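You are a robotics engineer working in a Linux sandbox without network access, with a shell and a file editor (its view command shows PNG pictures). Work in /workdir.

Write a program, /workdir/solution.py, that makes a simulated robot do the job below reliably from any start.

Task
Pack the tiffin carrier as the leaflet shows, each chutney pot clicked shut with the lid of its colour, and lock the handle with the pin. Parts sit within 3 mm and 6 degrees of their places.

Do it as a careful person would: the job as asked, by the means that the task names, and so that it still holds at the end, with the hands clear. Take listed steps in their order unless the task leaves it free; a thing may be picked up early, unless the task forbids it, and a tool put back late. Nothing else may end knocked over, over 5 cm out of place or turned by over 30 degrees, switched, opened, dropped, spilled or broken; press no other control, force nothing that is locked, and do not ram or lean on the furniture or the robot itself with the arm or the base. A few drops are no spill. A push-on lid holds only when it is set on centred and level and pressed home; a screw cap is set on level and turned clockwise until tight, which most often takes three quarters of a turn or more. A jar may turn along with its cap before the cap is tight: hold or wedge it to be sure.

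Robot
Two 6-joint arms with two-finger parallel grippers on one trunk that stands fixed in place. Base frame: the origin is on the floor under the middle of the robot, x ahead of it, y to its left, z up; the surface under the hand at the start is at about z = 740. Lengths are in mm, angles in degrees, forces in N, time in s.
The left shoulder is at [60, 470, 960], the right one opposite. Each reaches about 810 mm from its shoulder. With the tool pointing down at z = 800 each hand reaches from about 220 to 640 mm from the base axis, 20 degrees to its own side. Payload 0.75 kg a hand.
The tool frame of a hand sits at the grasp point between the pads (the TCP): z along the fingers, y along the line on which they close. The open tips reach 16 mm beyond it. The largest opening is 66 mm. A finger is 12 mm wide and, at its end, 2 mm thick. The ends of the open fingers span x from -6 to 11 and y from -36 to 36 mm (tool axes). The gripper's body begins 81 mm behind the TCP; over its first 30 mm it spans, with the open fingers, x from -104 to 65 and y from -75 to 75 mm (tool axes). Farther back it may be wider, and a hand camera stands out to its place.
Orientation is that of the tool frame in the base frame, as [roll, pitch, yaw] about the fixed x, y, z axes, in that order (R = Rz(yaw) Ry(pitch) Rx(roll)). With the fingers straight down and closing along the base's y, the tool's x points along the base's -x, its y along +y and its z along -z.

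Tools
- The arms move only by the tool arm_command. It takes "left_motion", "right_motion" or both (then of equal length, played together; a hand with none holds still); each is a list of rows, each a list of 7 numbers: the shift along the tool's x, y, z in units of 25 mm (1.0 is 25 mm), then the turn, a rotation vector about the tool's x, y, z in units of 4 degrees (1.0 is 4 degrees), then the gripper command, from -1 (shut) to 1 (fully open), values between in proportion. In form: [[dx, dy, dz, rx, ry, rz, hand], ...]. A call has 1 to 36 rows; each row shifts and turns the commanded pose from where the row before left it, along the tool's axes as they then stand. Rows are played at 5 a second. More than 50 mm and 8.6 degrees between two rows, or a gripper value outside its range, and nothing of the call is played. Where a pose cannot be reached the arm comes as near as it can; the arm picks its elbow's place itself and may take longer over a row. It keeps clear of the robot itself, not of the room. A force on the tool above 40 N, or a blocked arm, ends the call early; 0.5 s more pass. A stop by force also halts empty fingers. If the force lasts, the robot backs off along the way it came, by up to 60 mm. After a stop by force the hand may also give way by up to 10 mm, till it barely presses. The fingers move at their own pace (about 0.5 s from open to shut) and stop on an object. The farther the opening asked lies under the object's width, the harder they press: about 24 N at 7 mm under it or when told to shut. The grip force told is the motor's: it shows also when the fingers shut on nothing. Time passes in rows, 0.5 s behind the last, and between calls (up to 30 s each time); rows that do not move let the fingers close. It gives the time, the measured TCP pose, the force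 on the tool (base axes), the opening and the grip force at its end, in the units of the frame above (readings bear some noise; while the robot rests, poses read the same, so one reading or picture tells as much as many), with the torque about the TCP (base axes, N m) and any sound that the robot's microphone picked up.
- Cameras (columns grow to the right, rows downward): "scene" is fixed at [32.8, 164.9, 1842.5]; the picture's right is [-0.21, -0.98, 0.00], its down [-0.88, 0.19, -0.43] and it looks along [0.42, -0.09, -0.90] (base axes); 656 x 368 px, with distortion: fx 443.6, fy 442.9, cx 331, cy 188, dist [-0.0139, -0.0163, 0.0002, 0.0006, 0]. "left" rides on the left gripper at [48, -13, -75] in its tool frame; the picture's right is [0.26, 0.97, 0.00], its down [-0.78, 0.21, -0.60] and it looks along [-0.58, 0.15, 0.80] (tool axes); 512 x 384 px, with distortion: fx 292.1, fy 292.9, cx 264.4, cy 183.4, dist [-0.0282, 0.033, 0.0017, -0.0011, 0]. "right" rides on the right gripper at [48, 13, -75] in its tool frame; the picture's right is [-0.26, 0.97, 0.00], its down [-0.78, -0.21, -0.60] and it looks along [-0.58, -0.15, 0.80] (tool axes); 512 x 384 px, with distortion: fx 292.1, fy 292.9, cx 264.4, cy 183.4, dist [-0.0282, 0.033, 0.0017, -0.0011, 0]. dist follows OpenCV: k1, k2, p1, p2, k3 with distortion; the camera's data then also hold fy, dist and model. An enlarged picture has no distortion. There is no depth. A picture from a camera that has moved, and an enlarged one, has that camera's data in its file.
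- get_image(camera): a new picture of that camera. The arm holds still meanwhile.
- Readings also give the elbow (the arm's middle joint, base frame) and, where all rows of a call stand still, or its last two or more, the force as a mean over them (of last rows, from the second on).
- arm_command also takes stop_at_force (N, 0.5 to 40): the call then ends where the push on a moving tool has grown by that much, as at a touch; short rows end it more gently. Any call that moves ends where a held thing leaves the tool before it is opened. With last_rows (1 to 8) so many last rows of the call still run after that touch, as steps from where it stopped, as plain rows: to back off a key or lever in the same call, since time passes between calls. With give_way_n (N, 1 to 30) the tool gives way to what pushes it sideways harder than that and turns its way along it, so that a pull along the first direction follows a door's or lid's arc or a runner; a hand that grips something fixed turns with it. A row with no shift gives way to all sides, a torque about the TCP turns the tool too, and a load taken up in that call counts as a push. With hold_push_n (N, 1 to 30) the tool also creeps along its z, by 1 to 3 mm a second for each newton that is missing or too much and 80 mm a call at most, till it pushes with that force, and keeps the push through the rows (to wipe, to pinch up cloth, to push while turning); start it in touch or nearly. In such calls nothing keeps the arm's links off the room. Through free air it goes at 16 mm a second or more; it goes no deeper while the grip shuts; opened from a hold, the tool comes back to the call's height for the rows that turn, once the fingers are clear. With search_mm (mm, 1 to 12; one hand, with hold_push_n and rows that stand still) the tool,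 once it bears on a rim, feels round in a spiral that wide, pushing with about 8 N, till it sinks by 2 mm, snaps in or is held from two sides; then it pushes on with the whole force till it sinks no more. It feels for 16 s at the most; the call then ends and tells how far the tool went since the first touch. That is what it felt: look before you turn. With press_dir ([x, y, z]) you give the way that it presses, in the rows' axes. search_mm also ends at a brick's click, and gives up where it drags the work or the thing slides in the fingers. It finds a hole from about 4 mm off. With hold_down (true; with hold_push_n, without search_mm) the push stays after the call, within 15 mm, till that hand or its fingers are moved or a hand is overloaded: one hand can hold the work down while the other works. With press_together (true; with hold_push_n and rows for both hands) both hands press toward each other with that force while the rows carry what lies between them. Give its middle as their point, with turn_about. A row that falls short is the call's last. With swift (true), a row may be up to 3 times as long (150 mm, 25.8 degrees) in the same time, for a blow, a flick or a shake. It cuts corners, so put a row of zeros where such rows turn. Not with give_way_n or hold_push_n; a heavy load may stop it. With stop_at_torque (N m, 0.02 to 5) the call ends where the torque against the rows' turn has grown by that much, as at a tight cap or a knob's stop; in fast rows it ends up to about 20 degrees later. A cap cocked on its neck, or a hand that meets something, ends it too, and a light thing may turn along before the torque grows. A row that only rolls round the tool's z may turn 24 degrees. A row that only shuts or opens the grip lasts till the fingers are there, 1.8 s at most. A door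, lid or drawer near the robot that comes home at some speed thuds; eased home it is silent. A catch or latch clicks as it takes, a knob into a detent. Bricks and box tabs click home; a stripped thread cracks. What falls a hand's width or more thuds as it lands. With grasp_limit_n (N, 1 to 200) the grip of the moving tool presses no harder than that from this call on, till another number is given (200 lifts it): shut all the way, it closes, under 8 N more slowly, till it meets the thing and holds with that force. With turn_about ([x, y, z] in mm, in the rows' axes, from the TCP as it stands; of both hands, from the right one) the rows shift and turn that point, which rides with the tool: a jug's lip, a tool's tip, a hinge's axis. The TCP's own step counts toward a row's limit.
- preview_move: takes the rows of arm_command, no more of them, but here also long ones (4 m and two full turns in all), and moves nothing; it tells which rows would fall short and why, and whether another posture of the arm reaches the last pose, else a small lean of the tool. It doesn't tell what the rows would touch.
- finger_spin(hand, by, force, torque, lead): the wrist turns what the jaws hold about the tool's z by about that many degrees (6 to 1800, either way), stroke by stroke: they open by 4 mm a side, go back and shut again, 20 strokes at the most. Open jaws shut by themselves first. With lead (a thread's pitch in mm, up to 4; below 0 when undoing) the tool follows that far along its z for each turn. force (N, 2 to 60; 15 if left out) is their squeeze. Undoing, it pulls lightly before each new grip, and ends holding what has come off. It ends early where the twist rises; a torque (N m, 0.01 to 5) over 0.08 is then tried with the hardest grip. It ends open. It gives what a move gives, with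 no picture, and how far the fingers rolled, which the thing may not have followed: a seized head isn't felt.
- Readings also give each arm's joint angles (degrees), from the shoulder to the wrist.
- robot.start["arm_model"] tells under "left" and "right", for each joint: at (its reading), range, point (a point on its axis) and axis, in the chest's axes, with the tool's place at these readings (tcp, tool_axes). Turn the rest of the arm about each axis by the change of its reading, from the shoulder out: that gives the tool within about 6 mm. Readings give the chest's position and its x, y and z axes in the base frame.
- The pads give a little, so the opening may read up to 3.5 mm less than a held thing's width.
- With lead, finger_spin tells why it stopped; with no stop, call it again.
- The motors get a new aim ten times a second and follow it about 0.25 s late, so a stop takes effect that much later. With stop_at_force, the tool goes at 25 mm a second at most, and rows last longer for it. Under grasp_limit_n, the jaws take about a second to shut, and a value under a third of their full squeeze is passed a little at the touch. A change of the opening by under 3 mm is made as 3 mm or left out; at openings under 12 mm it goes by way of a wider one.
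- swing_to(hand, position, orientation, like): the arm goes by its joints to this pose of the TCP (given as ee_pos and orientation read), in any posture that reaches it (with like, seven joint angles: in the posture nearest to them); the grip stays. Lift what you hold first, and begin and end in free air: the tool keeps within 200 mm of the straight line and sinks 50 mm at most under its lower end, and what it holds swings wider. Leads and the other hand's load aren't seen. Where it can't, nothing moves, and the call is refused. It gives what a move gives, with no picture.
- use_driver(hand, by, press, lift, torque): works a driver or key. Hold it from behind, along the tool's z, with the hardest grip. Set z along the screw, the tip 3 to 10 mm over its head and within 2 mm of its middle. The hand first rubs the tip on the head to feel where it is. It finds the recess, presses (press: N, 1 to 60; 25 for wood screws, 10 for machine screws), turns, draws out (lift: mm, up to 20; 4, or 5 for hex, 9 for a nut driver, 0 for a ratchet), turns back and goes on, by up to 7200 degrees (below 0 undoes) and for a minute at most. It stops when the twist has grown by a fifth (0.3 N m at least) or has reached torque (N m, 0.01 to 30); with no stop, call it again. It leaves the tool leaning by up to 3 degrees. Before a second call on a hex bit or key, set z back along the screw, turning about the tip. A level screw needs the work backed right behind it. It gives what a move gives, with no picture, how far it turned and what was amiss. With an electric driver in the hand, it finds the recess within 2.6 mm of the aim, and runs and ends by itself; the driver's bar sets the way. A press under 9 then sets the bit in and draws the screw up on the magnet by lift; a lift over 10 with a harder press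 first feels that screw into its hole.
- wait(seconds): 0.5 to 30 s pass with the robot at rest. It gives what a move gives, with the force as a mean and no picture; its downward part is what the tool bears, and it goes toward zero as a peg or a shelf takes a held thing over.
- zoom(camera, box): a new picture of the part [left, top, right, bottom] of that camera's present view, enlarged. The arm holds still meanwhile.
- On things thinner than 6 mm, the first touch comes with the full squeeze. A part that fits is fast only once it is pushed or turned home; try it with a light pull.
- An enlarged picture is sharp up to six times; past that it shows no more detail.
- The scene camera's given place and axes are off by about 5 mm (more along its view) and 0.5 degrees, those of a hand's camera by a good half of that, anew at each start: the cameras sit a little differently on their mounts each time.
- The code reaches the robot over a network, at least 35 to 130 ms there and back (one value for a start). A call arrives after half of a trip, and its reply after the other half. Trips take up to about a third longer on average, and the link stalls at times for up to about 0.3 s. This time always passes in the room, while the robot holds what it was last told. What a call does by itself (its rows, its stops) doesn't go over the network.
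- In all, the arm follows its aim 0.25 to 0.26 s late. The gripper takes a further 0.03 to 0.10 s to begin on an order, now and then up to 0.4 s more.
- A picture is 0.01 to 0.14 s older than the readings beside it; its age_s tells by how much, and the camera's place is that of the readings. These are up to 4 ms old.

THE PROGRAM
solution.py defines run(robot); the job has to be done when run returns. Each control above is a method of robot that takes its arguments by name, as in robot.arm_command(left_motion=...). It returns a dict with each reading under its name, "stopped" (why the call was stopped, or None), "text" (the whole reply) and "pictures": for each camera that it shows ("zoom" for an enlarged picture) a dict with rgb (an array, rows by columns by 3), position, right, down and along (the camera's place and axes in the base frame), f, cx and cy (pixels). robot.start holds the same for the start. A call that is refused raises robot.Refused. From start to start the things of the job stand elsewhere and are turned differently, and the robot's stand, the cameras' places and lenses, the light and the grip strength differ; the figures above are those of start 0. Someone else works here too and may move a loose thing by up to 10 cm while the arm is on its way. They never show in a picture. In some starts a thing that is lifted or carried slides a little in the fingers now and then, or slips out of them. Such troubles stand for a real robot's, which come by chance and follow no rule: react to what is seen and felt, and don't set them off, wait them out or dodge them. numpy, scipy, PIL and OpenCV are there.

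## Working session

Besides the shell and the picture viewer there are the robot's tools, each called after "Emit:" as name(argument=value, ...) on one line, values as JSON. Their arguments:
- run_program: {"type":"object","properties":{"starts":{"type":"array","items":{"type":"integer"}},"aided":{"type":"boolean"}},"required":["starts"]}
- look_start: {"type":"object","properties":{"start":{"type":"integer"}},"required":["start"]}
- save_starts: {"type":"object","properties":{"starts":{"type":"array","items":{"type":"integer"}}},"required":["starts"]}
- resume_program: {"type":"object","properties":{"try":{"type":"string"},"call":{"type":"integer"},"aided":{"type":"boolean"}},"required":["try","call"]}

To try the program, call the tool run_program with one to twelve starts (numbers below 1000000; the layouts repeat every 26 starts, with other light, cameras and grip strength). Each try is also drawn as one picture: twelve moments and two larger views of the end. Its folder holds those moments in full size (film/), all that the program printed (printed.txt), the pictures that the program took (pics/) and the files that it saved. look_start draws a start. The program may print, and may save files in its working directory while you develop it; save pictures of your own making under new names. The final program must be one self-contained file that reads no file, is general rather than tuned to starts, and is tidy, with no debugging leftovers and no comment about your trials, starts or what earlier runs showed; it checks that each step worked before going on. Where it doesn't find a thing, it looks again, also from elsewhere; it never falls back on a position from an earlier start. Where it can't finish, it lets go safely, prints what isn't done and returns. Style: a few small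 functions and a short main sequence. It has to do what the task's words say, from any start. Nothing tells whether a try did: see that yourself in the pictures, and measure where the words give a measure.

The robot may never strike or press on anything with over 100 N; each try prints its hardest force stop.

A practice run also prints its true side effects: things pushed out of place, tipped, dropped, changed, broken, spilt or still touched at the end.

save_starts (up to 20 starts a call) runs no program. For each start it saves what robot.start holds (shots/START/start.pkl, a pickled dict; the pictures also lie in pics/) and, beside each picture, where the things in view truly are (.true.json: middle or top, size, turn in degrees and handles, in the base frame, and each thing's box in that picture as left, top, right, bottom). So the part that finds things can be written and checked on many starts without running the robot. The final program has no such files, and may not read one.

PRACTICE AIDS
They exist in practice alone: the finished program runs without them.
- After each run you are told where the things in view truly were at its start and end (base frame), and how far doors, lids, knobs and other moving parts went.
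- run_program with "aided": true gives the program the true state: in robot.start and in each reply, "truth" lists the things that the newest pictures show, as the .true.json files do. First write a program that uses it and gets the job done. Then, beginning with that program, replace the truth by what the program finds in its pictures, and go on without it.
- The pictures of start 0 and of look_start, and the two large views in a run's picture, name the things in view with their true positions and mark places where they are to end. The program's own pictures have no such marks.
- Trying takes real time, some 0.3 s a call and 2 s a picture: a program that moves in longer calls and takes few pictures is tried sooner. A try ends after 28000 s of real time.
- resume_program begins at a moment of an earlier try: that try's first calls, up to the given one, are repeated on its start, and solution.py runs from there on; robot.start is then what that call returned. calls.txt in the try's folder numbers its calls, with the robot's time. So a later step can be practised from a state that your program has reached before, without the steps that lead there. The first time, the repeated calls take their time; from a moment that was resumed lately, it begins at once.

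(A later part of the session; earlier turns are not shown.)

View /workdir/tmp/a.png

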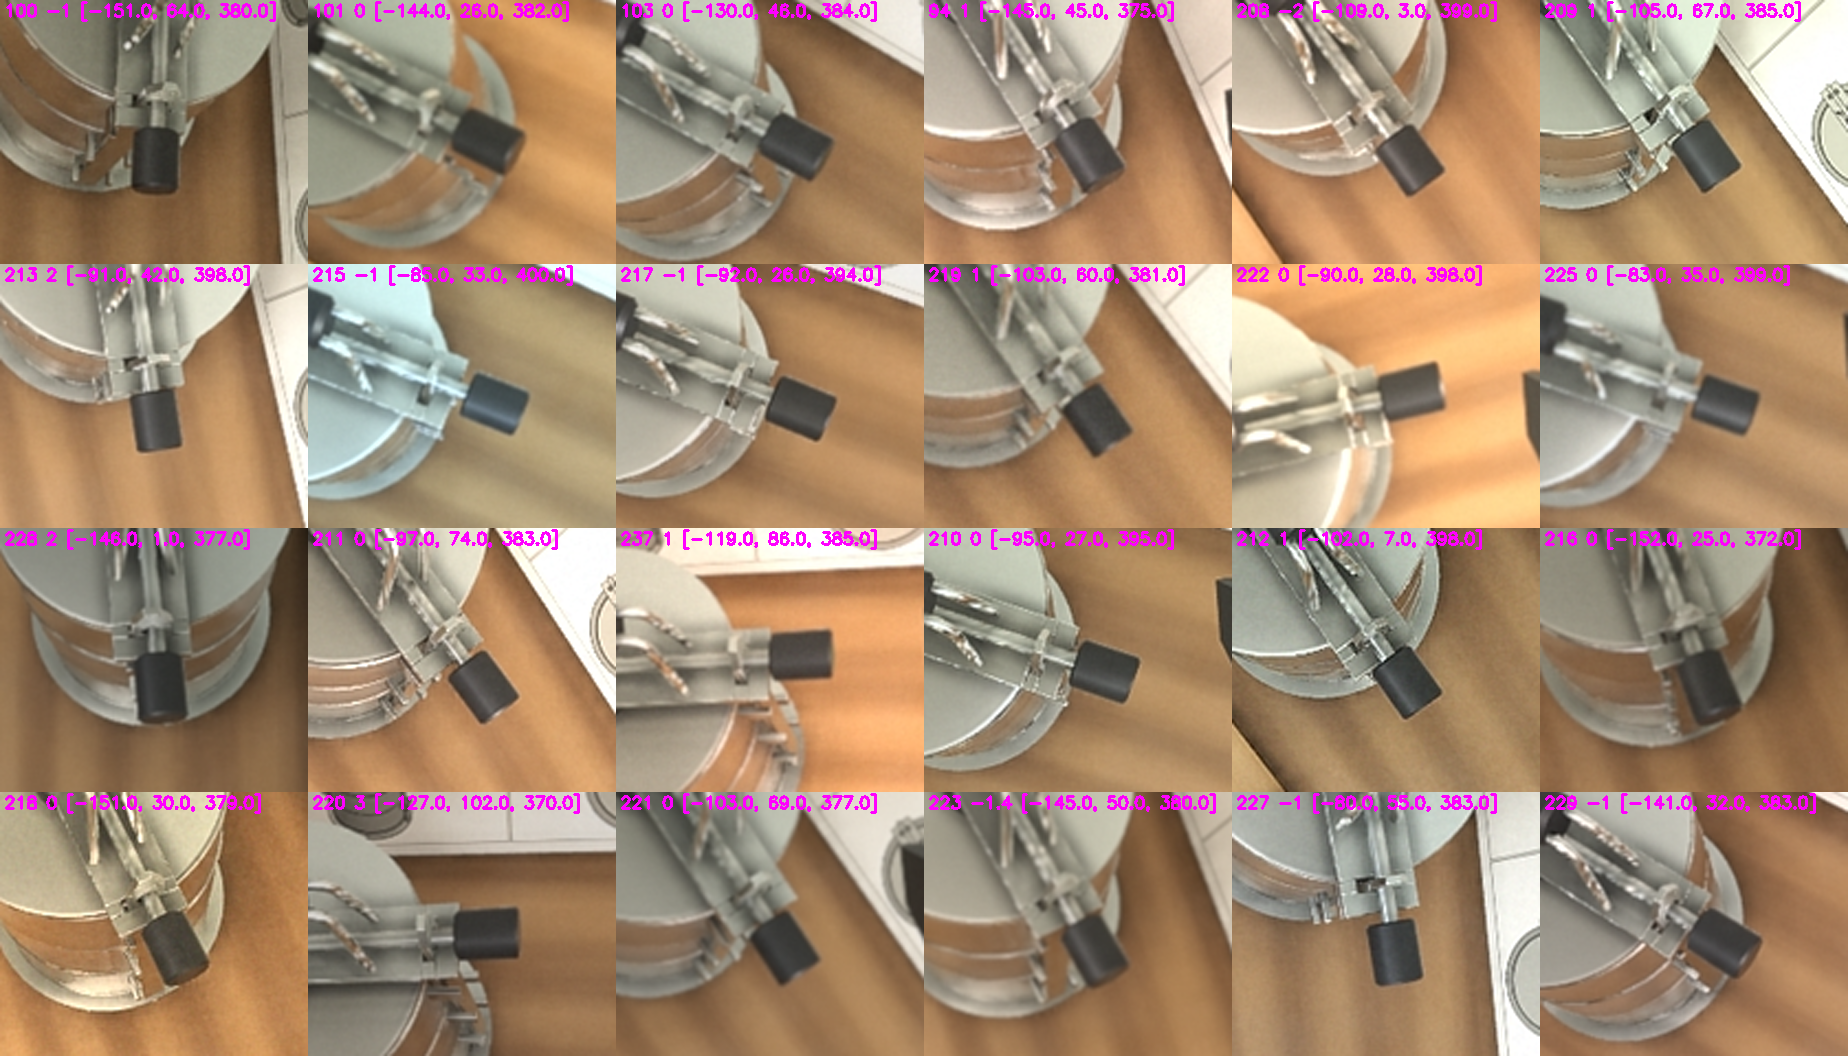

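```bash
cd /workdir && cat dev/e1.py dev/harness.py dev/mk.sh dev/sub.py && cat src/b_arm.py
```

```text
_plan_for=plan_for
def plan_for(w,th,target,use):
    p=_plan_for(w,th,target,use)
    if p.grip is None: note('PLAN none',th.name); return p
    G=p.grip.pose
    note('PLAN',th.name,p.arm.name,p.risk,f'l{np.degrees(np.arcsin(-G[2,0])):.0f} t{np.degrees(np.arcsin(G[2,1])):.0f} d{p.grip.drop:.0f}',th.pose[:3,3],'->',p.target[:3,3]); return p
_press=Arm.press
def press(self,n):
    T=self.tool(); _press(self,n); note('  press',n,self.snapped,(self.tool()-T)[:3,3])
Arm.press=press
_lower=lower
def lower(arm,T,brink,play,along):
    n=ROBOT.n
    try: _lower(arm,T,brink,play,along)
    finally: note('  lower calls',ROBOT.n-n,(arm.tool()-T)[:3,3])
_thread_pin=thread_pin
def thread_pin(w,arm,tg,s):
    n=len(LOG['moves']); k=_thread_pin(w,arm,tg,s); F=inv(upright(0*Z,yaw_of(w.carrier.pose)))
    note('  thread_pin',k,'yaw',yaw_of(w.carrier.pose),[carry(F,m['miss']).round(1).tolist() for m in LOG['moves'][n:][-9:]]); return k
_sight_seat=sight_seat
def sight_seat(w,arm,th): o=_sight_seat(w,arm,th); note('  seat',*o); return o
_coax=coax
def coax(w,a,th,pull): note('COAX',th.name,a.name,th.pose[:3,3],pull); _coax(w,a,th,pull)
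_slide=slide
def slide(w,p,th,tg): note('SLIDE',th.name,(inv(tg.pose())@th.pose)[:3,3]); _slide(w,p,th,tg)
_nearer=nearer
def nearer(w,a): d=_nearer(w,a); note('  nearer',d); return d
_take=take
def take(w,plan,th): _take(w,plan,th); plan.arm.resync(); checkpoint(w,'holding '+th.name)
_find_again=find_again
def find_again(w,th):
    _find_again(w,th); note('FOUND',th.name,'upturned',th.upturned,None if th.pose is None else th.pose[:3,3],[(t['centre'],t['tilt']) for t in ROBOT.last.get('truth') or [] if tname(th) in t['name']])
def tname(th): return {'green pot':'green chutney pot','red pot':'red chutney pot','green lid':'green','red lid':'red','three-well tin':'three well'}.get(th.name,th.name)
_inspect=inspect
def inspect(w,arm,th,tg):
    n=len(LOG['fits'])
    try: _inspect(w,arm,th,tg)
    finally:
        T=ROBOT.last.get('truth') or []; C=[t for t in T if t['name']=='tiffin carrier']; tr=[]
        for t in T if C else []:
            d=carry(inv(upright([*C[0]['centre'][:2],740],C[0]['yaw']%180)),t['centre'])
            if np.linalg.norm(d-carry(inv(w.carrier.pose)@tg.pose(),th.shape.middle))<(90 if th.shape is PIN else 15) and tname(th) in t['name']: tr.append((d.round().tolist(),(t['yaw']-C[0]['yaw']+90)%180-90 if th.shape.period else '',t['tilt']))
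        for f in [f for f in LOG['fits'][n:] if f['name']==th.name and th.pose is not None][:1]:
            off=inv(tg.pose())@th.pose; note('SEEN',th.name,off[:3,3],twist(off),f['share'],'misfit',misfit(th,tg),'in carrier',(inv(w.carrier.pose)@th.pose)[:2,3],tr)
def experiment(w,tag):
    if not tag: survey(w); checkpoint(w,'survey'); note('MISSING',[t.name for t in w.things if t.pose is None])
    WATCH[0]=True; done=sum(t.packed for t in w.things)-1
    for k,(shape,tg) in enumerate(leaflet(w)):
        if k<done: continue
        for a in w.arms:
            if a.load:
                th=a.load; (insert_pin if shape is PIN else put)(w,a,tg); th.pose=tg.pose(); finish(w,a,th,tg); break
        if sum(t.packed for t in w.things)-1<=k: pack(w,shape,tg)
        w.packer.resync(); checkpoint(w,shape.name); dump()
    for a in w.arms: park(w,a)
    note('DONE',ROBOT.last.get('time_s'))

# ================================================================ DEV
import pickle, time, os
np.set_printoptions(suppress=True, precision=1, linewidth=200)
LOG=dict(fits=[],moves=[],notes=[])
class Count:
    def __init__(s,r): s.r=r; s.n=0; s.start=r.start; s.Refused=r.Refused; s.last=r.start
    def __getattr__(s,k):
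        f=getattr(s.r,k)
        def g(**kw):
            s.n+=1; out=f(**kw)
            if 'time_s' in out and 'left_ee_pos' in out: s.last=out
            for l in out['text'].split('\n'):
                if any(a in l.lower() for a in ('heard',)): note('  SOUND',l[:150],[k for k in out if 'sound' in k])
            return out
        return g
def note(*a):
    t=' '.join(f'{x:.2f}' if isinstance(x,float) else str(x) for x in a); LOG['notes'].append(f'[{ROBOT.n+BASE_CALL}] '+t)
def state(w):
    k=lambda t: None if t is None else w.things.index(t)
    return dict(tints=[a.tint for a in w.arms],cal=[a.calibration for a in w.arms],things=[(t.pose,t.packed) for t in w.things],clutter=w.clutter,ground=w.ground,homes=[t.home for t in w.things],
      arms=[dict(wish=a.wish,command=a.command,bias=a.bias,jaws=a.jaws,hold=a.hold,way=a.way,plan=None if a.plan is None else dict(source=a.plan.source,way=a.plan.way,grip=a.plan.grip.__dict__),load=k(a.load)) for a in w.arms])
def restore(w,s):
    for a,c,d in zip(w.arms,s['cal'],s['arms']):
        a.calibration=c; a.__dict__.update(d); a.load=None if d['load'] is None else w.things[d['load']]
        if d['plan']: a.plan=Plan.__new__(Plan); a.plan.__dict__.update(d['plan']); a.plan.arm=a; a.plan.grip=Grip.__new__(Grip); a.plan.grip.__dict__.update(d['plan']['grip'])
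    for t,(p,k) in zip(w.things,s['things']): t.pose,t.packed=p,k
    w.clutter,w.ground=s['clutter'],s['ground']
    for a,t in zip(w.arms,s.get('tints',[])): a.tint=t
    for t,h in zip(w.things,s.get('homes',[])): t.home=h
def checkpoint(w,tag):
    s=state(w); s['tag']=tag; s['call']=ROBOT.n+BASE_CALL; s['key']=key(ROBOT.last)
    pickle.dump(s,open(f'ck_{ROBOT.n+BASE_CALL:04d}.pkl','wb')); note('checkpoint',tag,'t',ROBOT.last.get('time_s'))
def key(r): return np.r_[r['left_ee_pos'],r['right_ee_pos'],r['time_s']] if 'left_ee_pos' in r else np.zeros(7)
def resumed(w):
    global BASE_CALL
    if ROBOT.start['time_s']<1: return None
    import glob
    best=min(((np.abs(s['key']-key(ROBOT.start)).sum(),f) for f in sorted(glob.glob('/workdir/runs/*/ck_*.pkl'))[-1500:] for s in [pickle.load(open(f,'rb'))]),key=lambda p:p[0])
    s=pickle.load(open(best[1],'rb')); restore(w,s); BASE_CALL=s['call']; print('resumed',s['tag'],round(best[0],1)); return s['tag']
BASE_CALL=0; WATCH=[False]
def packview(w):
    if not hasattr(w,'jpg'): w.jpg=cv2.imencode('.jpg',w.rgb,[cv2.IMWRITE_JPEG_QUALITY,96,cv2.IMWRITE_JPEG_SAMPLING_FACTOR,cv2.IMWRITE_JPEG_SAMPLING_FACTOR_444])[1]
    return {k:v for k,v in w.__dict__.items() if k not in('arm','smooth','clear','rgb')}|dict(tint=w.arm.tint.copy(),clear=cv2.imencode('.png',np.uint8(w.clear>0.5))[1],side=w.arm.side,tool=w.arm.tool(w.q))
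_look=Arm.look
def look(self,*a):
    v=_look(self,*a); packview(v); return v
Arm.look=look
_fit=fit
def fit(views,shape,T,sigma=None,about=None,reach=8.0):
    out=_fit(views,shape,T,sigma,about,reach)
    if WATCH[0] and len(views)<=3 and sigma is not None:
        LOG['fits'].append(dict(n=ROBOT.n+BASE_CALL,views=[packview(w) for w in views],name=shape.name,pieces=shape.pieces,slack=shape.slack,T0=T,T=out[0],share=out[1],sigma=sigma,about=about))
        A=T if about is None else about; d=inv(A)@out[0]@inv(T)@A
        note(f'  fit#{len(LOG["fits"])-1}',shape.name,'hand' if about is not None else '',out[1],(out[0]-T)[:3,3] if about is None else d[:3,3],twist(d))
    return out
_follow=Arm.follow
def follow(self,path,dither=0.0,**o):
    try: _follow(self,path,dither,**o)
    finally: LOG['moves'].append(dict(n=ROBOT.n+BASE_CALL,side=self.side,wish=self.wish,q=self.q,cmd=self.command,bias=self.bias,rows=len(path),dither=float(np.max(dither)),miss=self.miss(),load=self.load.name if self.load else None,force=self.reply[self.name+'_contact_force'],torque=self.reply[self.name+'_wrist_torque']))
Arm.follow=follow
_jaws=Arm.set_jaws
def set_jaws(self,opening,force=200.0):
    m=self.miss(); _jaws(self,opening,force); note('  jaws',float(opening),'->',float(self.opening),'F',float(self.reply[self.name+'_finger_force']),'miss',m,self.miss())
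Arm.set_jaws=set_jaws
def truth_of(name):
    return [t for t in (ROBOT.last.get('truth') or []) if name.replace('-',' ').split()[0] in t['name']]
def dump():
    pickle.dump(LOG,open('log.pkl','wb')); open('notes.txt','w').write('\n'.join(LOG['notes'])+'\n')
def print(*a,_p=print): note('PRINT',*a); _p(*a) if a and str(a[0])[:5] in('calls','EXC','resum') else None
def run(robot):
    global ROBOT
    ROBOT=Count(robot); w=World(ROBOT); t=time.time()
    try: experiment(w,resumed(w))
    except Exception as e:
        import traceback; print('EXC',e if isinstance(e,Trouble) else traceback.format_exc()[-500:])
    finally: dump(); print(f'calls {ROBOT.n} real {time.time()-t:.0f} cpu {time.process_time():.0f}')
#!/bin/bash
cd /workdir; cat src/[a-y]_*.py dev/harness.py "$@" > solution.py; python3 -m py_compile solution.py
def sub(path,*pairs):
    p='/workdir/src/'+path; s=open(p).read()
    for a,b in pairs:
        assert s.count(a)==1,(s.count(a),a); s=s.replace(a,b)
    open(p,'w').write(s)
def span_(path,start,end,new):
    p='/workdir/src/'+path; s=open(p).read(); a=s.index(start); b=s.index(end,a+1) if end else len(s)
    open(p,'w').write(s[:a]+new+s[b:])

# ---------------------------------------------------------------- arms

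UPPER_ARM, FOREARM, HAND = np.array([59.55, 0.0, 300.0]), 300.0, 199.7
JOINT_LOW = np.array([-120.0, -80.0, 24.0, -125.0, 11.0, -168.0])
JOINT_HIGH = np.array([120.0, 69.3, 168.0, 125.0, 121.0, 168.0])
SPARE, LEEWAY = np.array([1, 0.2, 1, 1, 1, 1]), np.array([8, 1, 1, 8, 4, 5])
DITHER = np.array([0.5, 1.2, -0.7, 0.7, 0.7, 0.7])
FADING = np.vstack([np.linspace([1.4] * 6, [0.4, 0.4, 0.1, 0.4, 0.4, 1], 14), np.linspace(1.0, 0.5, 5)[:, None] * np.eye(6)[5]])
FRICTION = np.array([0.1, 0.85, 0.35, 0.2, 0.3, 0.2])
STIFFNESS = np.array([1.2, 4.3, 3.5, 0.45, 1.0, 0.1])
FLEX = 0.2
WIDEST = 66.0
PICTURE, FOCAL = np.array([512, 384]), 292.0


def forward(q):
    """The tool's pose relative to the shoulder at these joint angles."""
    return (turn(Z * q[0]) @ turn(Y * q[1]) @ shift(UPPER_ARM) @ turn(Y * q[2]) @ shift(Z * FOREARM)
            @ turn(Z * q[3]) @ turn(Y * q[4]) @ turn(Z * q[5]) @ shift(Z * HAND))


def inverse(T):
    """The elbow-up joint angles for a tool pose relative to the shoulder; out of reach, those of the stretched arm."""
    w = T[:3, 3] - HAND * T[:3, 2]
    upper, crank = np.linalg.norm(UPPER_ARM), np.arctan2(UPPER_ARM[0], UPPER_ARM[2])
    cos = np.clip((w @ w - upper ** 2 - FOREARM ** 2) / (2 * upper * FOREARM), -1, 1)
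    bend = np.arccos(cos)
    lift = np.arctan2(np.hypot(w[0], w[1]), w[2]) - np.arctan2(FOREARM * np.sin(bend), upper + FOREARM * cos)
    q = np.degrees([np.arctan2(w[1], w[0]), lift - crank, bend + crank])
    M = (turn(Z * q[0]) @ turn(Y * (q[1] + q[2]))).T @ T
    wrist = [np.arctan2(M[1, 2], M[0, 2]), np.arccos(np.clip(M[2, 2], -1, 1)), np.arctan2(M[2, 1], -M[2, 0])]
    return np.r_[q, np.degrees(wrist)]


def sag(q):
    """By how much gravity bends each soft joint beyond its command; FLEX times that more goes unread."""
    upper, fore = np.sin(np.radians([q[1] + 11, q[1] + q[2]]))
    return np.array([0.0, 0.7 * upper + 0.7 * fore, 0.45 * fore, 0.0, 0.0, 0.0])


class Arm:
    """One arm with its calibration (joint offsets, camera mount, shoulder pose, focal length) and its camera's tint."""

    SIGMA = np.array([1, .7, .7, 2.5, 2.5, 2.5, .4, .4, .4, 3, 3, 4, .5, .5, 4, 4, 3, .003])

    def __init__(self, robot, name):
        self.robot, self.name = robot, name
        self.side = 1.0 if name == "left" else -1.0
        self.shoulder = np.array([60.0, 470.0 * self.side, 960.0])
        self.mount = frame([48, -13 * self.side, -75], [-0.58, 0.155 * self.side, 0.80], [0.259 * self.side, 0.966, 0])
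        self.calibration, self.tint, self.snapped = np.zeros(len(self.SIGMA)), np.ones(3, np.float32), False
        self.read(robot.start)
        self.wish, self.command, self.bias = self.q.copy(), self.q - sag(self.q), np.zeros(6)
        self.jaws, self.way, self.load, self.plan, self.hold = WIDEST, [], None, None, None

    def read(self, reply):
        T = shift(reply[self.name + "_ee_pos"] - self.shoulder)
        T[:3, :3] = Rotation.from_euler("xyz", reply[self.name + "_orientation"], degrees=True).as_matrix()
        self.q, self.opening, self.reply = inverse(T), reply[self.name + "_opening"], reply
        self.snapped |= bool(re.search("heard.*(snap|click)", reply["text"]))

    def base(self):
        return shift(self.shoulder + self.calibration[14:17]) @ turn([*self.calibration[12:14], 0])

    def tool(self, q=None):
        """Where the tool truly is at these joint readings, by default the present ones."""
        q = self.q if q is None else q
        return self.base() @ forward(q + self.calibration[:6] + FLEX * sag(q))

    def lens(self):
        """The camera's pose in the tool's frame."""
        return shift(self.calibration[9:12]) @ self.mount @ turn(self.calibration[6:9])

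    def joints(self, T, spare=0.0):
        """The joint readings at which the tool is truly at T, or None if it cannot get there."""
        q = inverse(inv(self.base()) @ T) - self.calibration[:6]
        q -= FLEX * sag(q)
        return q if np.all((q > JOINT_LOW + spare * SPARE) & (q < JOINT_HIGH - spare * SPARE)) else None

    def toward(self, T):
        """The joint readings for T, or, where that is just out of reach, for T leaning a little outward."""
        axis = unit(np.cross(T[:3, 2], T[:3, 3] - self.shoulder))
        for degrees in np.arange(0, 5, 0.25):
            if (q := self.joints(spun(T, degrees * axis), -LEEWAY)) is not None:
                return q
        raise Trouble(f"the {self.name} arm cannot reach")

    def pressing(self, q, newtons):
        """The joint readings to aim at, so that a tool that is held up at q presses straight down."""
        levers = np.array([(forward(q + step) - forward(q))[2, 3] for step in np.eye(6)]) / np.radians(1000)
        return q - newtons * levers / STIFFNESS

    def mirrored(self, q):
        return np.array(q, float) * [self.side, 1, 1, self.side, 1, self.side]

    def send(self, commands, **options):
        """Plays these joint commands as rows; a call that ends early raises Trouble."""
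        for start in range(0, len(commands), 36):
            part = list(np.minimum(commands[start:start + 36], JOINT_HIGH + (LEEWAY + 0.8) * SPARE))
            poses = [forward(q) for q in [self.command] + part]
            steps = [inv(A) @ B for A, B in zip(poses, poses[1:])]
            rows = [[*map(float, S[:3, 3] / 25), *map(float, twist(S) / 4), 2 * self.jaws / WIDEST - 1] for S in steps]
            try:
                self.read(self.robot.arm_command(**{self.name + "_motion": rows}, **options))
                self.command, why = part[-1], self.reply["stopped"]
            except self.robot.Refused as refusal:
                why = refusal
            if why is not None:
                self.command, self.wish = self.q - sag(self.q), self.q.copy()
                self.resync()
                raise Trouble(f"the {self.name} arm stopped: {why}")

    def resync(self):
        """Sets the robot's commanded pose anew, so that it and the one kept here agree."""
        T = forward(self.command)
        like = np.insert(self.mirrored(self.command) * [-1, 1, 1, -1, 1, -1], 2, 0.0)
        try:
            self.read(self.robot.swing_to(
                hand=self.name, position=(T[:3, 3] + self.shoulder).tolist(), like=like.tolist(),
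                orientation=Rotation.from_matrix(T[:3, :3]).as_euler("xyz", degrees=True).tolist()))
        except self.robot.Refused:
            pass

    def follow(self, path, dither=0.0):
        """Passes through these joint readings, a row each. Dither frees the joints from their friction."""
        shakes = DITHER * dither * (-1.0) ** np.arange(len(path))[:, None]
        pushes = FRICTION * np.clip(np.diff([self.wish, *path], axis=0) / 0.1, -1, 1) * (0.4 if np.any(dither) else 1.0)
        extras = [*(pushes + shakes), 0 if np.any(dither) else pushes[-1], 0]
        self.wish = path[-1]
        self.send([q - sag(q) + self.bias + extra for q, extra in zip([*path, path[-1], path[-1]], extras)])

    def travel(self, *stops, mm=32.0):
        """Moves by the joints through these readings, gently at both ends."""
        fine = np.vstack([np.linspace(a, b, int(abs(a - b).max() / 3) + 2) for a, b in zip([self.wish, *stops], stops)])
        steps = [inv(forward(a)) @ forward(b) for a, b in zip(fine, fine[1:])]
        run = np.r_[0, np.cumsum([max(np.linalg.norm(S[:3, 3]) / mm, np.linalg.norm(twist(S)) / 6.5) for S in steps])]
        n = int(run[-1]) + 3
        at = np.cumsum(np.minimum(np.minimum(np.arange(1, n + 1), np.arange(n, 0, -1)), 2.5))
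        self.follow(list(np.column_stack([np.interp(at / at[-1] * run[-1], run, angles) for angles in fine.T])))

    def line(self, *stops, mm=10.0, dither=1.0):
        """Moves the tool straight through these poses; with dither it ends by letting that die away."""
        path = [self.toward(P) for A, B in zip([self.tool(self.wish), *stops], stops) for P in between(A, B, mm, 3.0)]
        if abs(np.diff([self.wish] + path, axis=0)).max() > 30:
            raise Trouble(f"the {self.name} arm cannot go straight there")
        fading = FADING if dither else FADING[:0]
        self.follow(path + [path[-1]] * len(fading), dither * np.vstack([np.ones((len(path), 6)), fading]))

    def miss(self, point=0 * Z):
        """From where this point of the tool is to where it should be."""
        return carry(self.tool(self.wish), point) - carry(self.tool(), point)

    def settle(self, T, within=0.7, height=2.5, point=0 * Z):
        """Brings the tool to T in free air, its point this near across and in height, and learns the joints' bias."""
        least = np.inf
        for attempt in range(8):
            self.line(T)
            least = min(least, np.linalg.norm(self.miss()))
            if np.linalg.norm(self.miss(point) / [within, within, height]) < 1 + 0.1 * attempt:
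                return
            if least > 7 and attempt >= 2:
                self.bias = np.zeros(6)
                raise Trouble(f"something is in the {self.name} hand's way")
            self.bias = np.clip(self.bias + np.clip(self.wish - self.q, -0.6, 0.6) / (2 + attempt / 2), -1, 1)

    def press(self, newtons):
        """Pushes straight down on what the tool touches, and eases off again."""
        shares = (0.1, 0.2, 0.4, 0.6, 0.8, 0.9, 1, 1, 1, 0.6, 0.3, 0)
        self.send([self.pressing(self.q, k * newtons) - sag(self.q) + self.bias for k in shares])
        self.wish = self.q.copy()

    def holding(self):
        return self.load is not None and self.opening > 0.5 * self.plan.grip.width

    def set_jaws(self, opening, force=200.0):
        self.jaws = float(np.clip(opening, 0, WIDEST))
        self.send([self.command] * 2, grasp_limit_n=force)

    def look(self, point=None, radius=0.0):
        """The camera's view; given a point, an enlarged view of what lies within this radius of it."""
        centre = half = PICTURE / 2
        if point is not None:
            *across, depth = carry(inv(self.tool() @ self.lens()), point)
            half = half * np.clip(FOCAL * radius / depth / half[1], 0.25, 1)
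            centre = np.clip(centre + FOCAL * np.array(across) / depth, half, PICTURE - half)
        reply = self.robot.zoom(camera=self.name, box=[int(round(edge)) for edge in (*(centre - half), *(centre + half))])
        return View(self, reply["pictures"]["zoom"])
```

```bash
cd /workdir && cat src/g_plan.py
```

```text
# ---------------------------------------------------------------- planning grips and ways

class Solid:
    """A convex body, held as planes that bound it."""

    def __init__(self, corners):
        self.corners, self.middle, self.half = corners, (corners.min(0) + corners.max(0)) / 2, np.ptp(corners, axis=0) / 2
        self.normals = np.vstack([np.unique(ConvexHull(corners).equations[:, :3].round(3), axis=0), ball(1, 70)])
        self.offsets = (corners @ self.normals.T).max(0)

    def gap(self, points, radii, enough):
        """The least gap to these spheres (their middles as three rows), or enough if it is more."""
        off = abs(points - self.middle[:, None]) - self.half[:, None]
        near = np.maximum(np.maximum(off[0], off[1]), off[2]) < enough + radii
        return ((self.normals @ points[:, near] - self.offsets[:, None]).max(0) - radii[near]).min(initial=enough)


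FINGER = Solid(np.vstack([box(xs, ys, [z]) for z, xs, ys in [
    (16, (-4, 8), (0, 2)), (-29.5, (-22, 23), (2.5, 21)), (-47, (-27.5, 27.5), (3.5, 26)), (-74, (-19, 19), (4, 26))]]))
BODY = [Solid(corners) for corners in (
    box([-20, 20], [-75, 75], [-98, -74]), box([-31, 31], [-50, 50], [-99, -95]), box([-38, 16], [-17, 17], [-131, -98]),
    np.vstack([box([x], [-21, 21], [z]) for x, z in [(-104, -96), (-114, -118), (-73, -136), (-38, -134), (-38, -115)]]),
    np.vstack([disc(27, -131, 12), can(42, -240, -185, 12)]))]
CAMERA = {side: Solid(np.vstack([ball(13, 30) + [53, -13 * side, -82], [[20, -5 * side, -98]]])) for side in (1, -1)}
DOWN = turn(Y * 180)


def room(arm, T, opening, obstacles, enough=12.0, load=None):
    """The least gap between the hand at T, with its load, and the obstacles or the table.

    The fingers may come closer than the rest, so their gaps count for more.
    """
    points, radii = T[:3, :3].T @ (obstacles[:, :3] - T[:3, 3]).T, obstacles[:, 3]
    folded = np.array([points[0], abs(points[1]) - opening / 2, points[2]])
    tips = carry(T, box([-4, 8], [-opening / 2 - 2, opening / 2 + 2], [16]))[:, 2].min() - TABLE
    gap = min(enough, 3 * tips, 2 + 1.5 * FINGER.gap(folded, radii, (enough - 2) / 1.5))
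    for solid in BODY + [CAMERA[arm.side]] + ([load] if load else []):
        if gap > -3:
            gap = solid.gap(points, radii, min(gap, (solid.corners @ T[2, :3]).min() + T[2, 3] - TABLE))
    return gap


def around(obstacles, point, radius):
    """Those obstacles that a hand working at this point may meet."""
    offsets = obstacles[:, :3] - point
    return obstacles[np.hypot(offsets[:, 0], offsets[:, 1]) < np.minimum(radius, 90 + 3 * (offsets[:, 2] + 10))]


class Grip:
    """A way to hold a part: the tool's pose in the part's frame, the width between the pads, the squeeze,
    the height from which the part is let go, and a cost for being awkward."""

    def __init__(self, contact, pad, lean, width, force, tilt=0.0, drop=0.0, cost=0.0, aside=0.0):
        self.pose = contact @ turn(X * tilt) @ turn(Y * -lean) @ DOWN @ shift([-2 - aside, 0, -pad])
        self.width, self.force, self.drop = width, force, drop
        self.cost = cost + 0.1 * ((lean + 5) / 25) ** 2 + 0.05 * (tilt / 25) ** 2 + 0.03 * drop


@functools.cache
def grips_of(shape, use="pack"):
    """The ways to hold a part: to pack it, to shift it on the table, to slide it in the carrier, or to turn it over."""
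    leans = range(-45, 56, 5) if use == "shift" else range(-30, 46, 5)
    if shape in TINS:
        return [Grip(turn(Z * side) @ shift([0, RIM - 1, RIM_HEIGHT - 19]) @ turn(Z * flip), 16, lean, 2, 200,
                     cost=abs(lean) / 100 + abs(side) / 300)
                for side in (-16, 0, 16) for flip in (0, 180) for lean in range(-30, 31, 5)]
    if shape is ROLL and use == "shift":
        return [Grip(shift(X * along), max(12, 8 + abs(tilt) / 6), lean, 25, 3, tilt, 1, abs(along) / 150 + (tilt / 45) ** 4)
                for along in (-20, -10, 0, 10, 20) for lean in leans[1::2] for tilt in range(-40, 41, 8)]
    if shape is LADDOO and use == "shift":
        return [Grip(np.eye(4), pad, lean, 33, 4.5, tilt, 1, (pad - 12) / 10)
                for pad in (12, 15, 18) for lean in leans for tilt in range(-20, 21, 10) if pad == 12 or lean > 40]
    if shape is LADDOO and use == "slide":
        return [Grip(np.eye(4), 16.5, lean, 33, 4.5, tilt) for lean in leans for tilt in (-8, 0, 8)]
    if shape is ROLL:
        return [Grip(shift(X * along), 13.5, lean, 25, 3, tilt, 5 + abs(tilt) / 4 + more, abs(along) / 150)
                for along in range(-20, 21, 8) for lean in range(-24, 41, 8) for tilt in range(-24, 25, 6) for more in (0, 3, 6, 9)]
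    if shape is LADDOO:
        return [Grip(np.eye(4), 13, lean, 33, 4.5, tilt, drop) for lean in leans for tilt in (-8, 0, 8) for drop in (1, 3, 5, 8)]
    if shape in POTS.values():
        return [Grip(shift(Z * z), 16, lean, 32, 10, cost=abs(z - 16) / 60) for lean in leans for z in (16, 20)]
    if shape in CAPS.values():
        return [Grip(shift([(lean - np.clip(lean, -30, 30)) / 5, 0, 2.8 + abs(lean) / 25]), 16, lean, 36.5, 10, aside=np.clip(lean / 6, -3, 3))
                for lean in ((50, 55) if use == "turn" else leans)]
    if shape is LID:
        return [Grip(shift(Z * (12 + abs(lean) / 15)), 16, lean, 35, 200) for lean in leans]
    if shape is HANDLE and use == "shift":
        return [Grip(shift(Z * 44), 12, lean, 18, 200, tilt, 1) for lean in (-15, 0, 15) for tilt in range(-90, 91, 5)]
    if shape is HANDLE:
        return [Grip(shift(Z * 44), 10, lean, 18, 200, tilt) for lean in leans for tilt in range(-20, 21, 10)]
    return [Grip(shift(PIN_HEAD), 10, lean, 18, 200, cost=abs(lean - 15) / 40) for lean in range(5, 36, 5)]


def alike(shape, pose):
    """The poses in which the part looks the same as in this one."""
    if shape is PIN:
        return [frame(pose[:3, 3], Z - pose[2, 0] * pose[:3, 0], pose[:3, 0]) @ turn(X * roll) for roll in sorted(range(-80, 81, 5), key=abs)]
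    return [pose @ turn(Z * yaw) for yaw in range(0, 360, shape.period or 10)]


def ways_out(world, shape, pose):
    """Lists of shifts that lead a part from this pose out into free air."""
    if not inside(world, pose):
        return [[Z * z for z in (0, 15, 40)]]
    if shape is PIN:
        return [[-pose[:3, 0] * x for x in (0, 25, 80, 170)]]
    top = world.carrier.pose[2, 3] + POST_TOP + 12 + shape.rest * shape.small - pose[2, 3]
    if not shape.small:
        return [[Z * z for z in (0, 15, (top + 15) / 2, top)]]
    across = world.carrier.pose[:3, 1] * -np.sign(world.carrier.pose[0, 1])
    return [[Z * z for z in (0, 15, 45)] + [Z * (45 + k * max(top - 45, 30)) + across * k * out for k in (0.3, 0.6, 1)]
            for out in (0, 60)]


def hemmed(world, shape, pose):
    """Whether a part lies so deep in the carrier that the hand has to come by the way that the part leaves."""
    return inside(world, pose) and shape is not PIN


def way_in(pose, grip):
    """The shifts by which the open hand comes, along its fingers, to a part that lies free."""
    return [-(pose @ grip.pose)[:3, 2] * z for z in (0, 20, 40, 60)]


def strain(q):
    """A cost for joints near their limits."""
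    return (0.2 * np.exp((q[1] - 68) / 2) + 0.1 * np.exp((30 - q[2]) / 10) + 0.03 * (q[3] / 60) ** 2
            + 0.2 * np.exp((15 - q[4]) / 3) + 0.03 * (q[5] / 150) ** 2)


def rate(world, arm, thing, grip, pose, obstacles, picking, worst=2.5, spare=4.0):
    """The least risk of using this grip at one of the poses that are like this one, that pose, and the way out."""
    best = worst, None, None
    for P in alike(thing.shape, pose):
        T = shift(Z * (0 if picking else grip.drop)) @ P @ grip.pose
        q = arm.joints(T, spare)
        if q is None:
            continue
        base, gap, checks = strain(q), grip.width + 4, []
        if picking and not hemmed(world, thing.shape, P):
            gap = grip.width + 9
            own = np.vstack([obstacles, carry_beads(P, thing.shape.body - [0, 0, 0, 4])])
            checks = list(zip(way_in(P, grip), [gap, gap, gap, WIDEST], [own] * 4))
        for way in ways_out(world, thing.shape, P):
            risk = base
            for offset, opening, near in checks + [(offset, gap, obstacles) for offset in way]:
                there = arm.joints(shift(offset) @ T, spare - 2)
                if there is None or abs(there - q).max() > (100 if thing.shape is PIN else 60):
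                    break
                stretched = 0.2 * np.exp((26 - there[2]) / 5) + 0.2 * np.exp((15 - there[4]) / 3)
                risk = max(risk, base + stretched + np.exp(-room(arm, shift(offset) @ T, opening, near) / 3))
                if risk >= best[0]:
                    break
            else:
                best = risk, P, way
    return best


class Plan:
    """The least risky of these grips for taking a thing at one pose and setting it down at another."""

    def __init__(self, world, arm, thing, source, target, grips=None, worst=4.0):
        near_source, near_target = (around(world.obstacles(thing), P[:3, 3], 250) for P in (source, target))
        self.arm, self.risk, self.grip = arm, worst, None
        for grip in sorted(grips or grips_of(thing.shape), key=lambda grip: grip.cost):
            if grip.cost > self.risk - 0.05 or all(arm.joints(P @ grip.pose, 4.0) is None for P in alike(thing.shape, source)):
                continue
            risk, end, _ = rate(world, arm, thing, grip, target, near_target, False, min(2.5, self.risk - grip.cost))
            if end is not None:
                more, start, way = rate(world, arm, thing, grip, source, near_source, True, min(2.5, self.risk - grip.cost - risk))
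                if start is not None:
                    self.risk, self.grip, self.source, self.way, self.target = grip.cost + risk + more, grip, start, way, target


def best_plan(world, thing, target, use):
    """The plan of the packing arm; the pin is left to the other, on whose side its head is, unless that is far harder."""
    arms = world.arms if thing.shape is PIN else [world.packer]
    plans = [Plan(world, arm, thing, thing.pose, target, grips_of(thing.shape, use)) for arm in arms]
    return min(plans, key=lambda plan: (plan.grip is None, plan.risk + 0.6 * (plan.arm is world.packer)))


def good_grips(world, arm, thing, target, use):
    """Grips of all slants that serve well for setting a thing down at this pose, and the risk of the best."""
    near, least, rated = around(world.obstacles(thing), target[:3, 3], 250), 2.5, {}
    for grip in sorted(grips_of(thing.shape, use), key=lambda grip: grip.cost):
        slant = tuple(np.round(4 * grip.pose[:2, 2]))
        worst = min(least + 0.6, rated.get(slant, [3.0])[0]) - grip.cost
        risk, end, _ = rate(world, arm, thing, grip, target, near, False, worst) if worst > 0.03 else (0, None, None)
        if end is not None:
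            rated[slant], least = (risk + grip.cost, grip), min(least, risk + grip.cost)
    return [grip for risk, grip in rated.values() if risk < least + 0.6], least


def free_points(world, thing, arm):
    """Points of bare table with room for a thing, those first that lie best for this arm and the packing one."""
    gaps = cKDTree(world.obstacles(thing)[:, :2]).query(world.ground[:, :2])[0]
    far = np.max([np.linalg.norm((world.ground - one.shoulder)[:, :2], axis=1) for one in (arm, world.packer)], axis=0)
    merit = np.minimum(gaps, max(55, thing.shape.size + 15)) - 0.25 * np.maximum(far, 480) - 1e3 * (gaps < 28)
    while np.isfinite(merit).any():
        yield (point := world.ground[merit.argmax()])
        merit[np.linalg.norm(world.ground - point, axis=1) < 25] = -np.inf


def elbow_room(world, thing):
    """A function that tells how far a thing at some pose is from all others, seen from above."""
    tree, body = cKDTree(world.obstacles(thing)[:, :2]), thing.shape.body
    return lambda pose: (tree.query(carry(pose, body[:, :3])[:, :2])[0] - body[:, 3]).min()


def free_spots(world, thing, arm, count):
    """Poses for a thing, clear of other things, at so many free points. A toppled handle is stood up nearly and let rock."""
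    gap, spots, shape = elbow_room(world, thing), [], thing.shape
    toppled = shape is HANDLE and thing.pose[2, 2] < 0.5
    for point in itertools.islice(free_points(world, thing, arm), count):
        for yaw in range(0, 360, 30) if toppled else range(0, max(shape.period, 1), 15):
            pose = upright(point + Z * (shape.rest + 4.5 * toppled), yaw) @ turn(X * 18 * toppled)
            if gap(pose) > 10:
                spots.append(pose)
    return spots


def on_edge(world, cap):
    """The best pose for standing an upturned lid on its edge, leaning toward its hollow side."""
    poses = [upright(point + Z * 16, yaw) @ turn(Y * 100)
             for point in itertools.islice(free_points(world, cap, world.packer), 0, 36, 3) for yaw in range(0, 360, 30)]
    return min(poses, key=lambda pose: good_grips(world, world.packer, cap, pose, "turn")[1])


def plan_for(world, thing, target, use):
    """The next move that brings a thing toward its target: straight there, or to a spot where it can be taken better."""
    packer, loose = world.packer, grips_of(thing.shape, "shift")
    grips, least = good_grips(world, packer, thing, target, use)
    best = best_plan(world, thing, target, use)
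    if best.grip and (best.risk < least + 0.5 or not thing.shape.small):
        return best
    bound = best.risk - 0.4
    for arm in world.arms if grips else ():
        if not Plan(world, arm, thing, thing.pose, thing.pose, loose).grip:
            continue
        spots = free_spots(world, thing, arm, 8)
        onward = [Plan(world, packer, thing, pose, target, grips).risk for pose in spots]
        if min(onward, default=0) > bound and arm is not packer:
            onward = [2.0 + Plan(world, packer, thing, pose, pose, loose[::3]).risk / 4 for pose in spots]
        for risk, pose in sorted(zip(onward, spots), key=lambda pair: pair[0])[:12 if thing.shape.small else None]:
            plan = Plan(world, arm, thing, thing.pose, pose, loose, min(4.0, 2 * (bound - risk)))
            if plan.grip:
                best, bound = plan, risk + plan.risk / 2 - 0.05
    return best


def plan_touch(world, arm, thing, pull):
    """The least risk of laying the closed fingers' tips on a thing and drawing it along, and the tool's way out from it."""
    top, best = shift(Z * thing.shape.corners[:, 2].max()) @ upright(thing.pose[:3, 3], yaw_of(thing.pose)), (np.inf, None)
    near = around(world.obstacles(thing), top[:3, 3], 250)
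    near = np.vstack([near - np.r_[k * pull, 0] for k in (span(0, 1, 0.7) if np.linalg.norm(pull) > 15 else [0])])
    for lean, tilt in itertools.product(range(-40, 51, 10), range(-40, 41, 10)):
        grip = Grip(np.eye(4), 16, lean, 0, 0, tilt)
        tips = carry(grip.pose, box([-4, 8], [0], [16]))
        grip.pose = shift(-tips[tips[:, 2] < tips[:, 2].min() + 0.1].mean(0)) @ grip.pose
        risk, pose, offsets = rate(world, arm, thing, grip, top, near, False, min(best[0], 2.5) - 3 * grip.cost)
        if pose is not None and arm.joints(shift(pull) @ pose @ grip.pose) is not None:
            best = risk + 3 * grip.cost, [shift(offset) @ pose @ grip.pose for offset in offsets]
    return best


def plan_drag(world, thing):
    """The arm and the pull by which fingertips can best draw a thing toward where it can be taken."""
    gap, loose, options = elbow_room(world, thing), grips_of(thing.shape, "shift"), []
    for pull in disc(40, 0, 12):
        pose = shift(pull) @ thing.pose
        if min(gap(pose), gap(blend(pose, thing.pose, 0.5))) > min(gap(thing.pose), 10) - 1:
            then = min(Plan(world, arm, thing, pose, pose, loose).risk for arm in world.arms)
            options += [(then + plan_touch(world, arm, thing, pull)[0], arm, pull) for arm in world.arms]
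    return min(options, key=lambda option: option[0])[1:]


def nearer(world, arm):
    """A shift, of well under 5 cm, by which the tin in this hand can draw a far carrier better into both arms' reach."""
    others, middle, tool = world.obstacles(world.carrier, arm.load), world.carrier.pose[:3, 3], arm.tool()
    needs = (middle - arm.shoulder, 590), (carry(world.carrier.pose, PIN_HEAD) - world.helper.shoulder, 730)
    shifts = sorted(box(span(-42, 42, 6), span(-42, 42, 6), [0]), key=lambda d: (
        sum(max(np.linalg.norm((way + d)[:2]), easy) for way, easy in needs) + 0.3 * np.linalg.norm(d)))
    free = lambda d: ((np.linalg.norm((others[:, :3] - middle - d)[:, :2], axis=1) - others[:, 3]).min() > 82
                      and room(arm, shift(d) @ tool, 12, others) > 8)
    return next(d for d in shifts if np.linalg.norm(d) < 10 or (np.linalg.norm(d) < 42 and free(d)))


def burden(arm):
    """What the hand holds, as a solid in the tool's frame."""
    return Solid(carry(arm.hold, arm.load.shape.hull)) if arm.load else None


def vantage(world, arm, point, distance, slant=Z, ray=None):
    """Joint readings, near the present ones, from which the camera sees this point from about that side, or None.

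    The point then lies just past the fingertips, or else on this ray from the camera, in the tool's axes;
    with a ray, only the steepness of the slant counts.
    """
    line, care = (arm.lens()[:3, :3] @ unit([0, -0.22, 1]), 1) if ray is None else (ray, 3 * Z)
    now, options = arm.tool(arm.wish), []
    for yaw, *lean in itertools.product(range(-180, 180, 30), range(-60, 61, 15), range(-60, 61, 15)):
        R = turn([*lean, 0]) @ turn(Z * (yaw + yaw_of(now))) @ turn(X * 180)
        T = shift(point - carry(R, arm.lens()[:3, 3] + distance * line)) @ R
        q = arm.joints(T, 3.0)
        if q is not None and T[0, 3] > 180:
            options.append((100 * np.linalg.norm(care * (carry(R, line) + unit(slant))) + 0.1 * np.linalg.norm(q - arm.wish), q))
    obstacles, load = world.obstacles(arm.load), burden(arm)
    for _, q in sorted(options, key=lambda pair: pair[0])[:60]:
        if room(arm, arm.tool(q), WIDEST, obstacles, 24.0, load) > 22:
            return q
    return None if distance > 400 else vantage(world, arm, point, distance + 30, slant, ray)


def raised(arm, q, z):
    """The joint readings with the tool lifted to this height, and drawn in as far as that needs."""
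    T = arm.tool(q)
    inward = unit((arm.shoulder - T[:3, 3]) * [1, 1, 0])
    lifted = (arm.joints(shift(Z * max(z - T[2, 3], 0) + inward * d) @ T) for d in range(0, 240, 20))
    return next((p for p in lifted if p is not None and abs(p - q).max() < 90), q)


def levelled(arm, q):
    """Joint readings near q at which the load is upright."""
    T = arm.tool(q)
    p = arm.joints(spun(T, np.degrees(np.cross((T @ arm.hold)[:3, 2], Z))))
    return q if p is None or abs(p - q).max() > 30 else p


def route(world, arm, goal):
    """Takes the hand to these joint readings by the lowest way that has room; slowly with a thing that could roll away."""
    obstacles, load, best = world.obstacles(arm.load), burden(arm), (-np.inf, None)
    lowest = lambda T: T[:3, 3] + Z * (min(0, (load.corners @ T[2, :3]).min() if load else 0) - 70)
    gap = lambda T: room(arm, T, arm.opening, around(obstacles, lowest(T), 300), 30.0, load)
    ends = [(T[:3, 3], gap(T)) for T in (arm.tool(arm.wish), arm.tool(goal))]
    for z in (0, *range(840, 1150, 50)):
        stops = [arm.wish, raised(arm, arm.wish, z), raised(arm, goal, z), goal]
        path = [q for a, b in zip(stops, stops[1:]) for q in np.linspace(a, b, int(abs(a - b).max() / 2.5) + 2)[1:]]
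        if arm.load and arm.load.shape in POTS.values():
            path = [levelled(arm, q) for q in path[:-1]] + [goal]
        poses = [arm.tool(q) for q in path]
        spare = min(gap(T) - min(28, *(g + 0.15 * np.linalg.norm(T[:3, 3] - p) for p, g in ends)) for T in poses)
        best = max(best, (spare, path), key=lambda pair: pair[0])
        if spare > -3:
            break
    arm.travel(*best[1], mm=10.0 if arm.load and arm.load.shape.small else 32.0)
```

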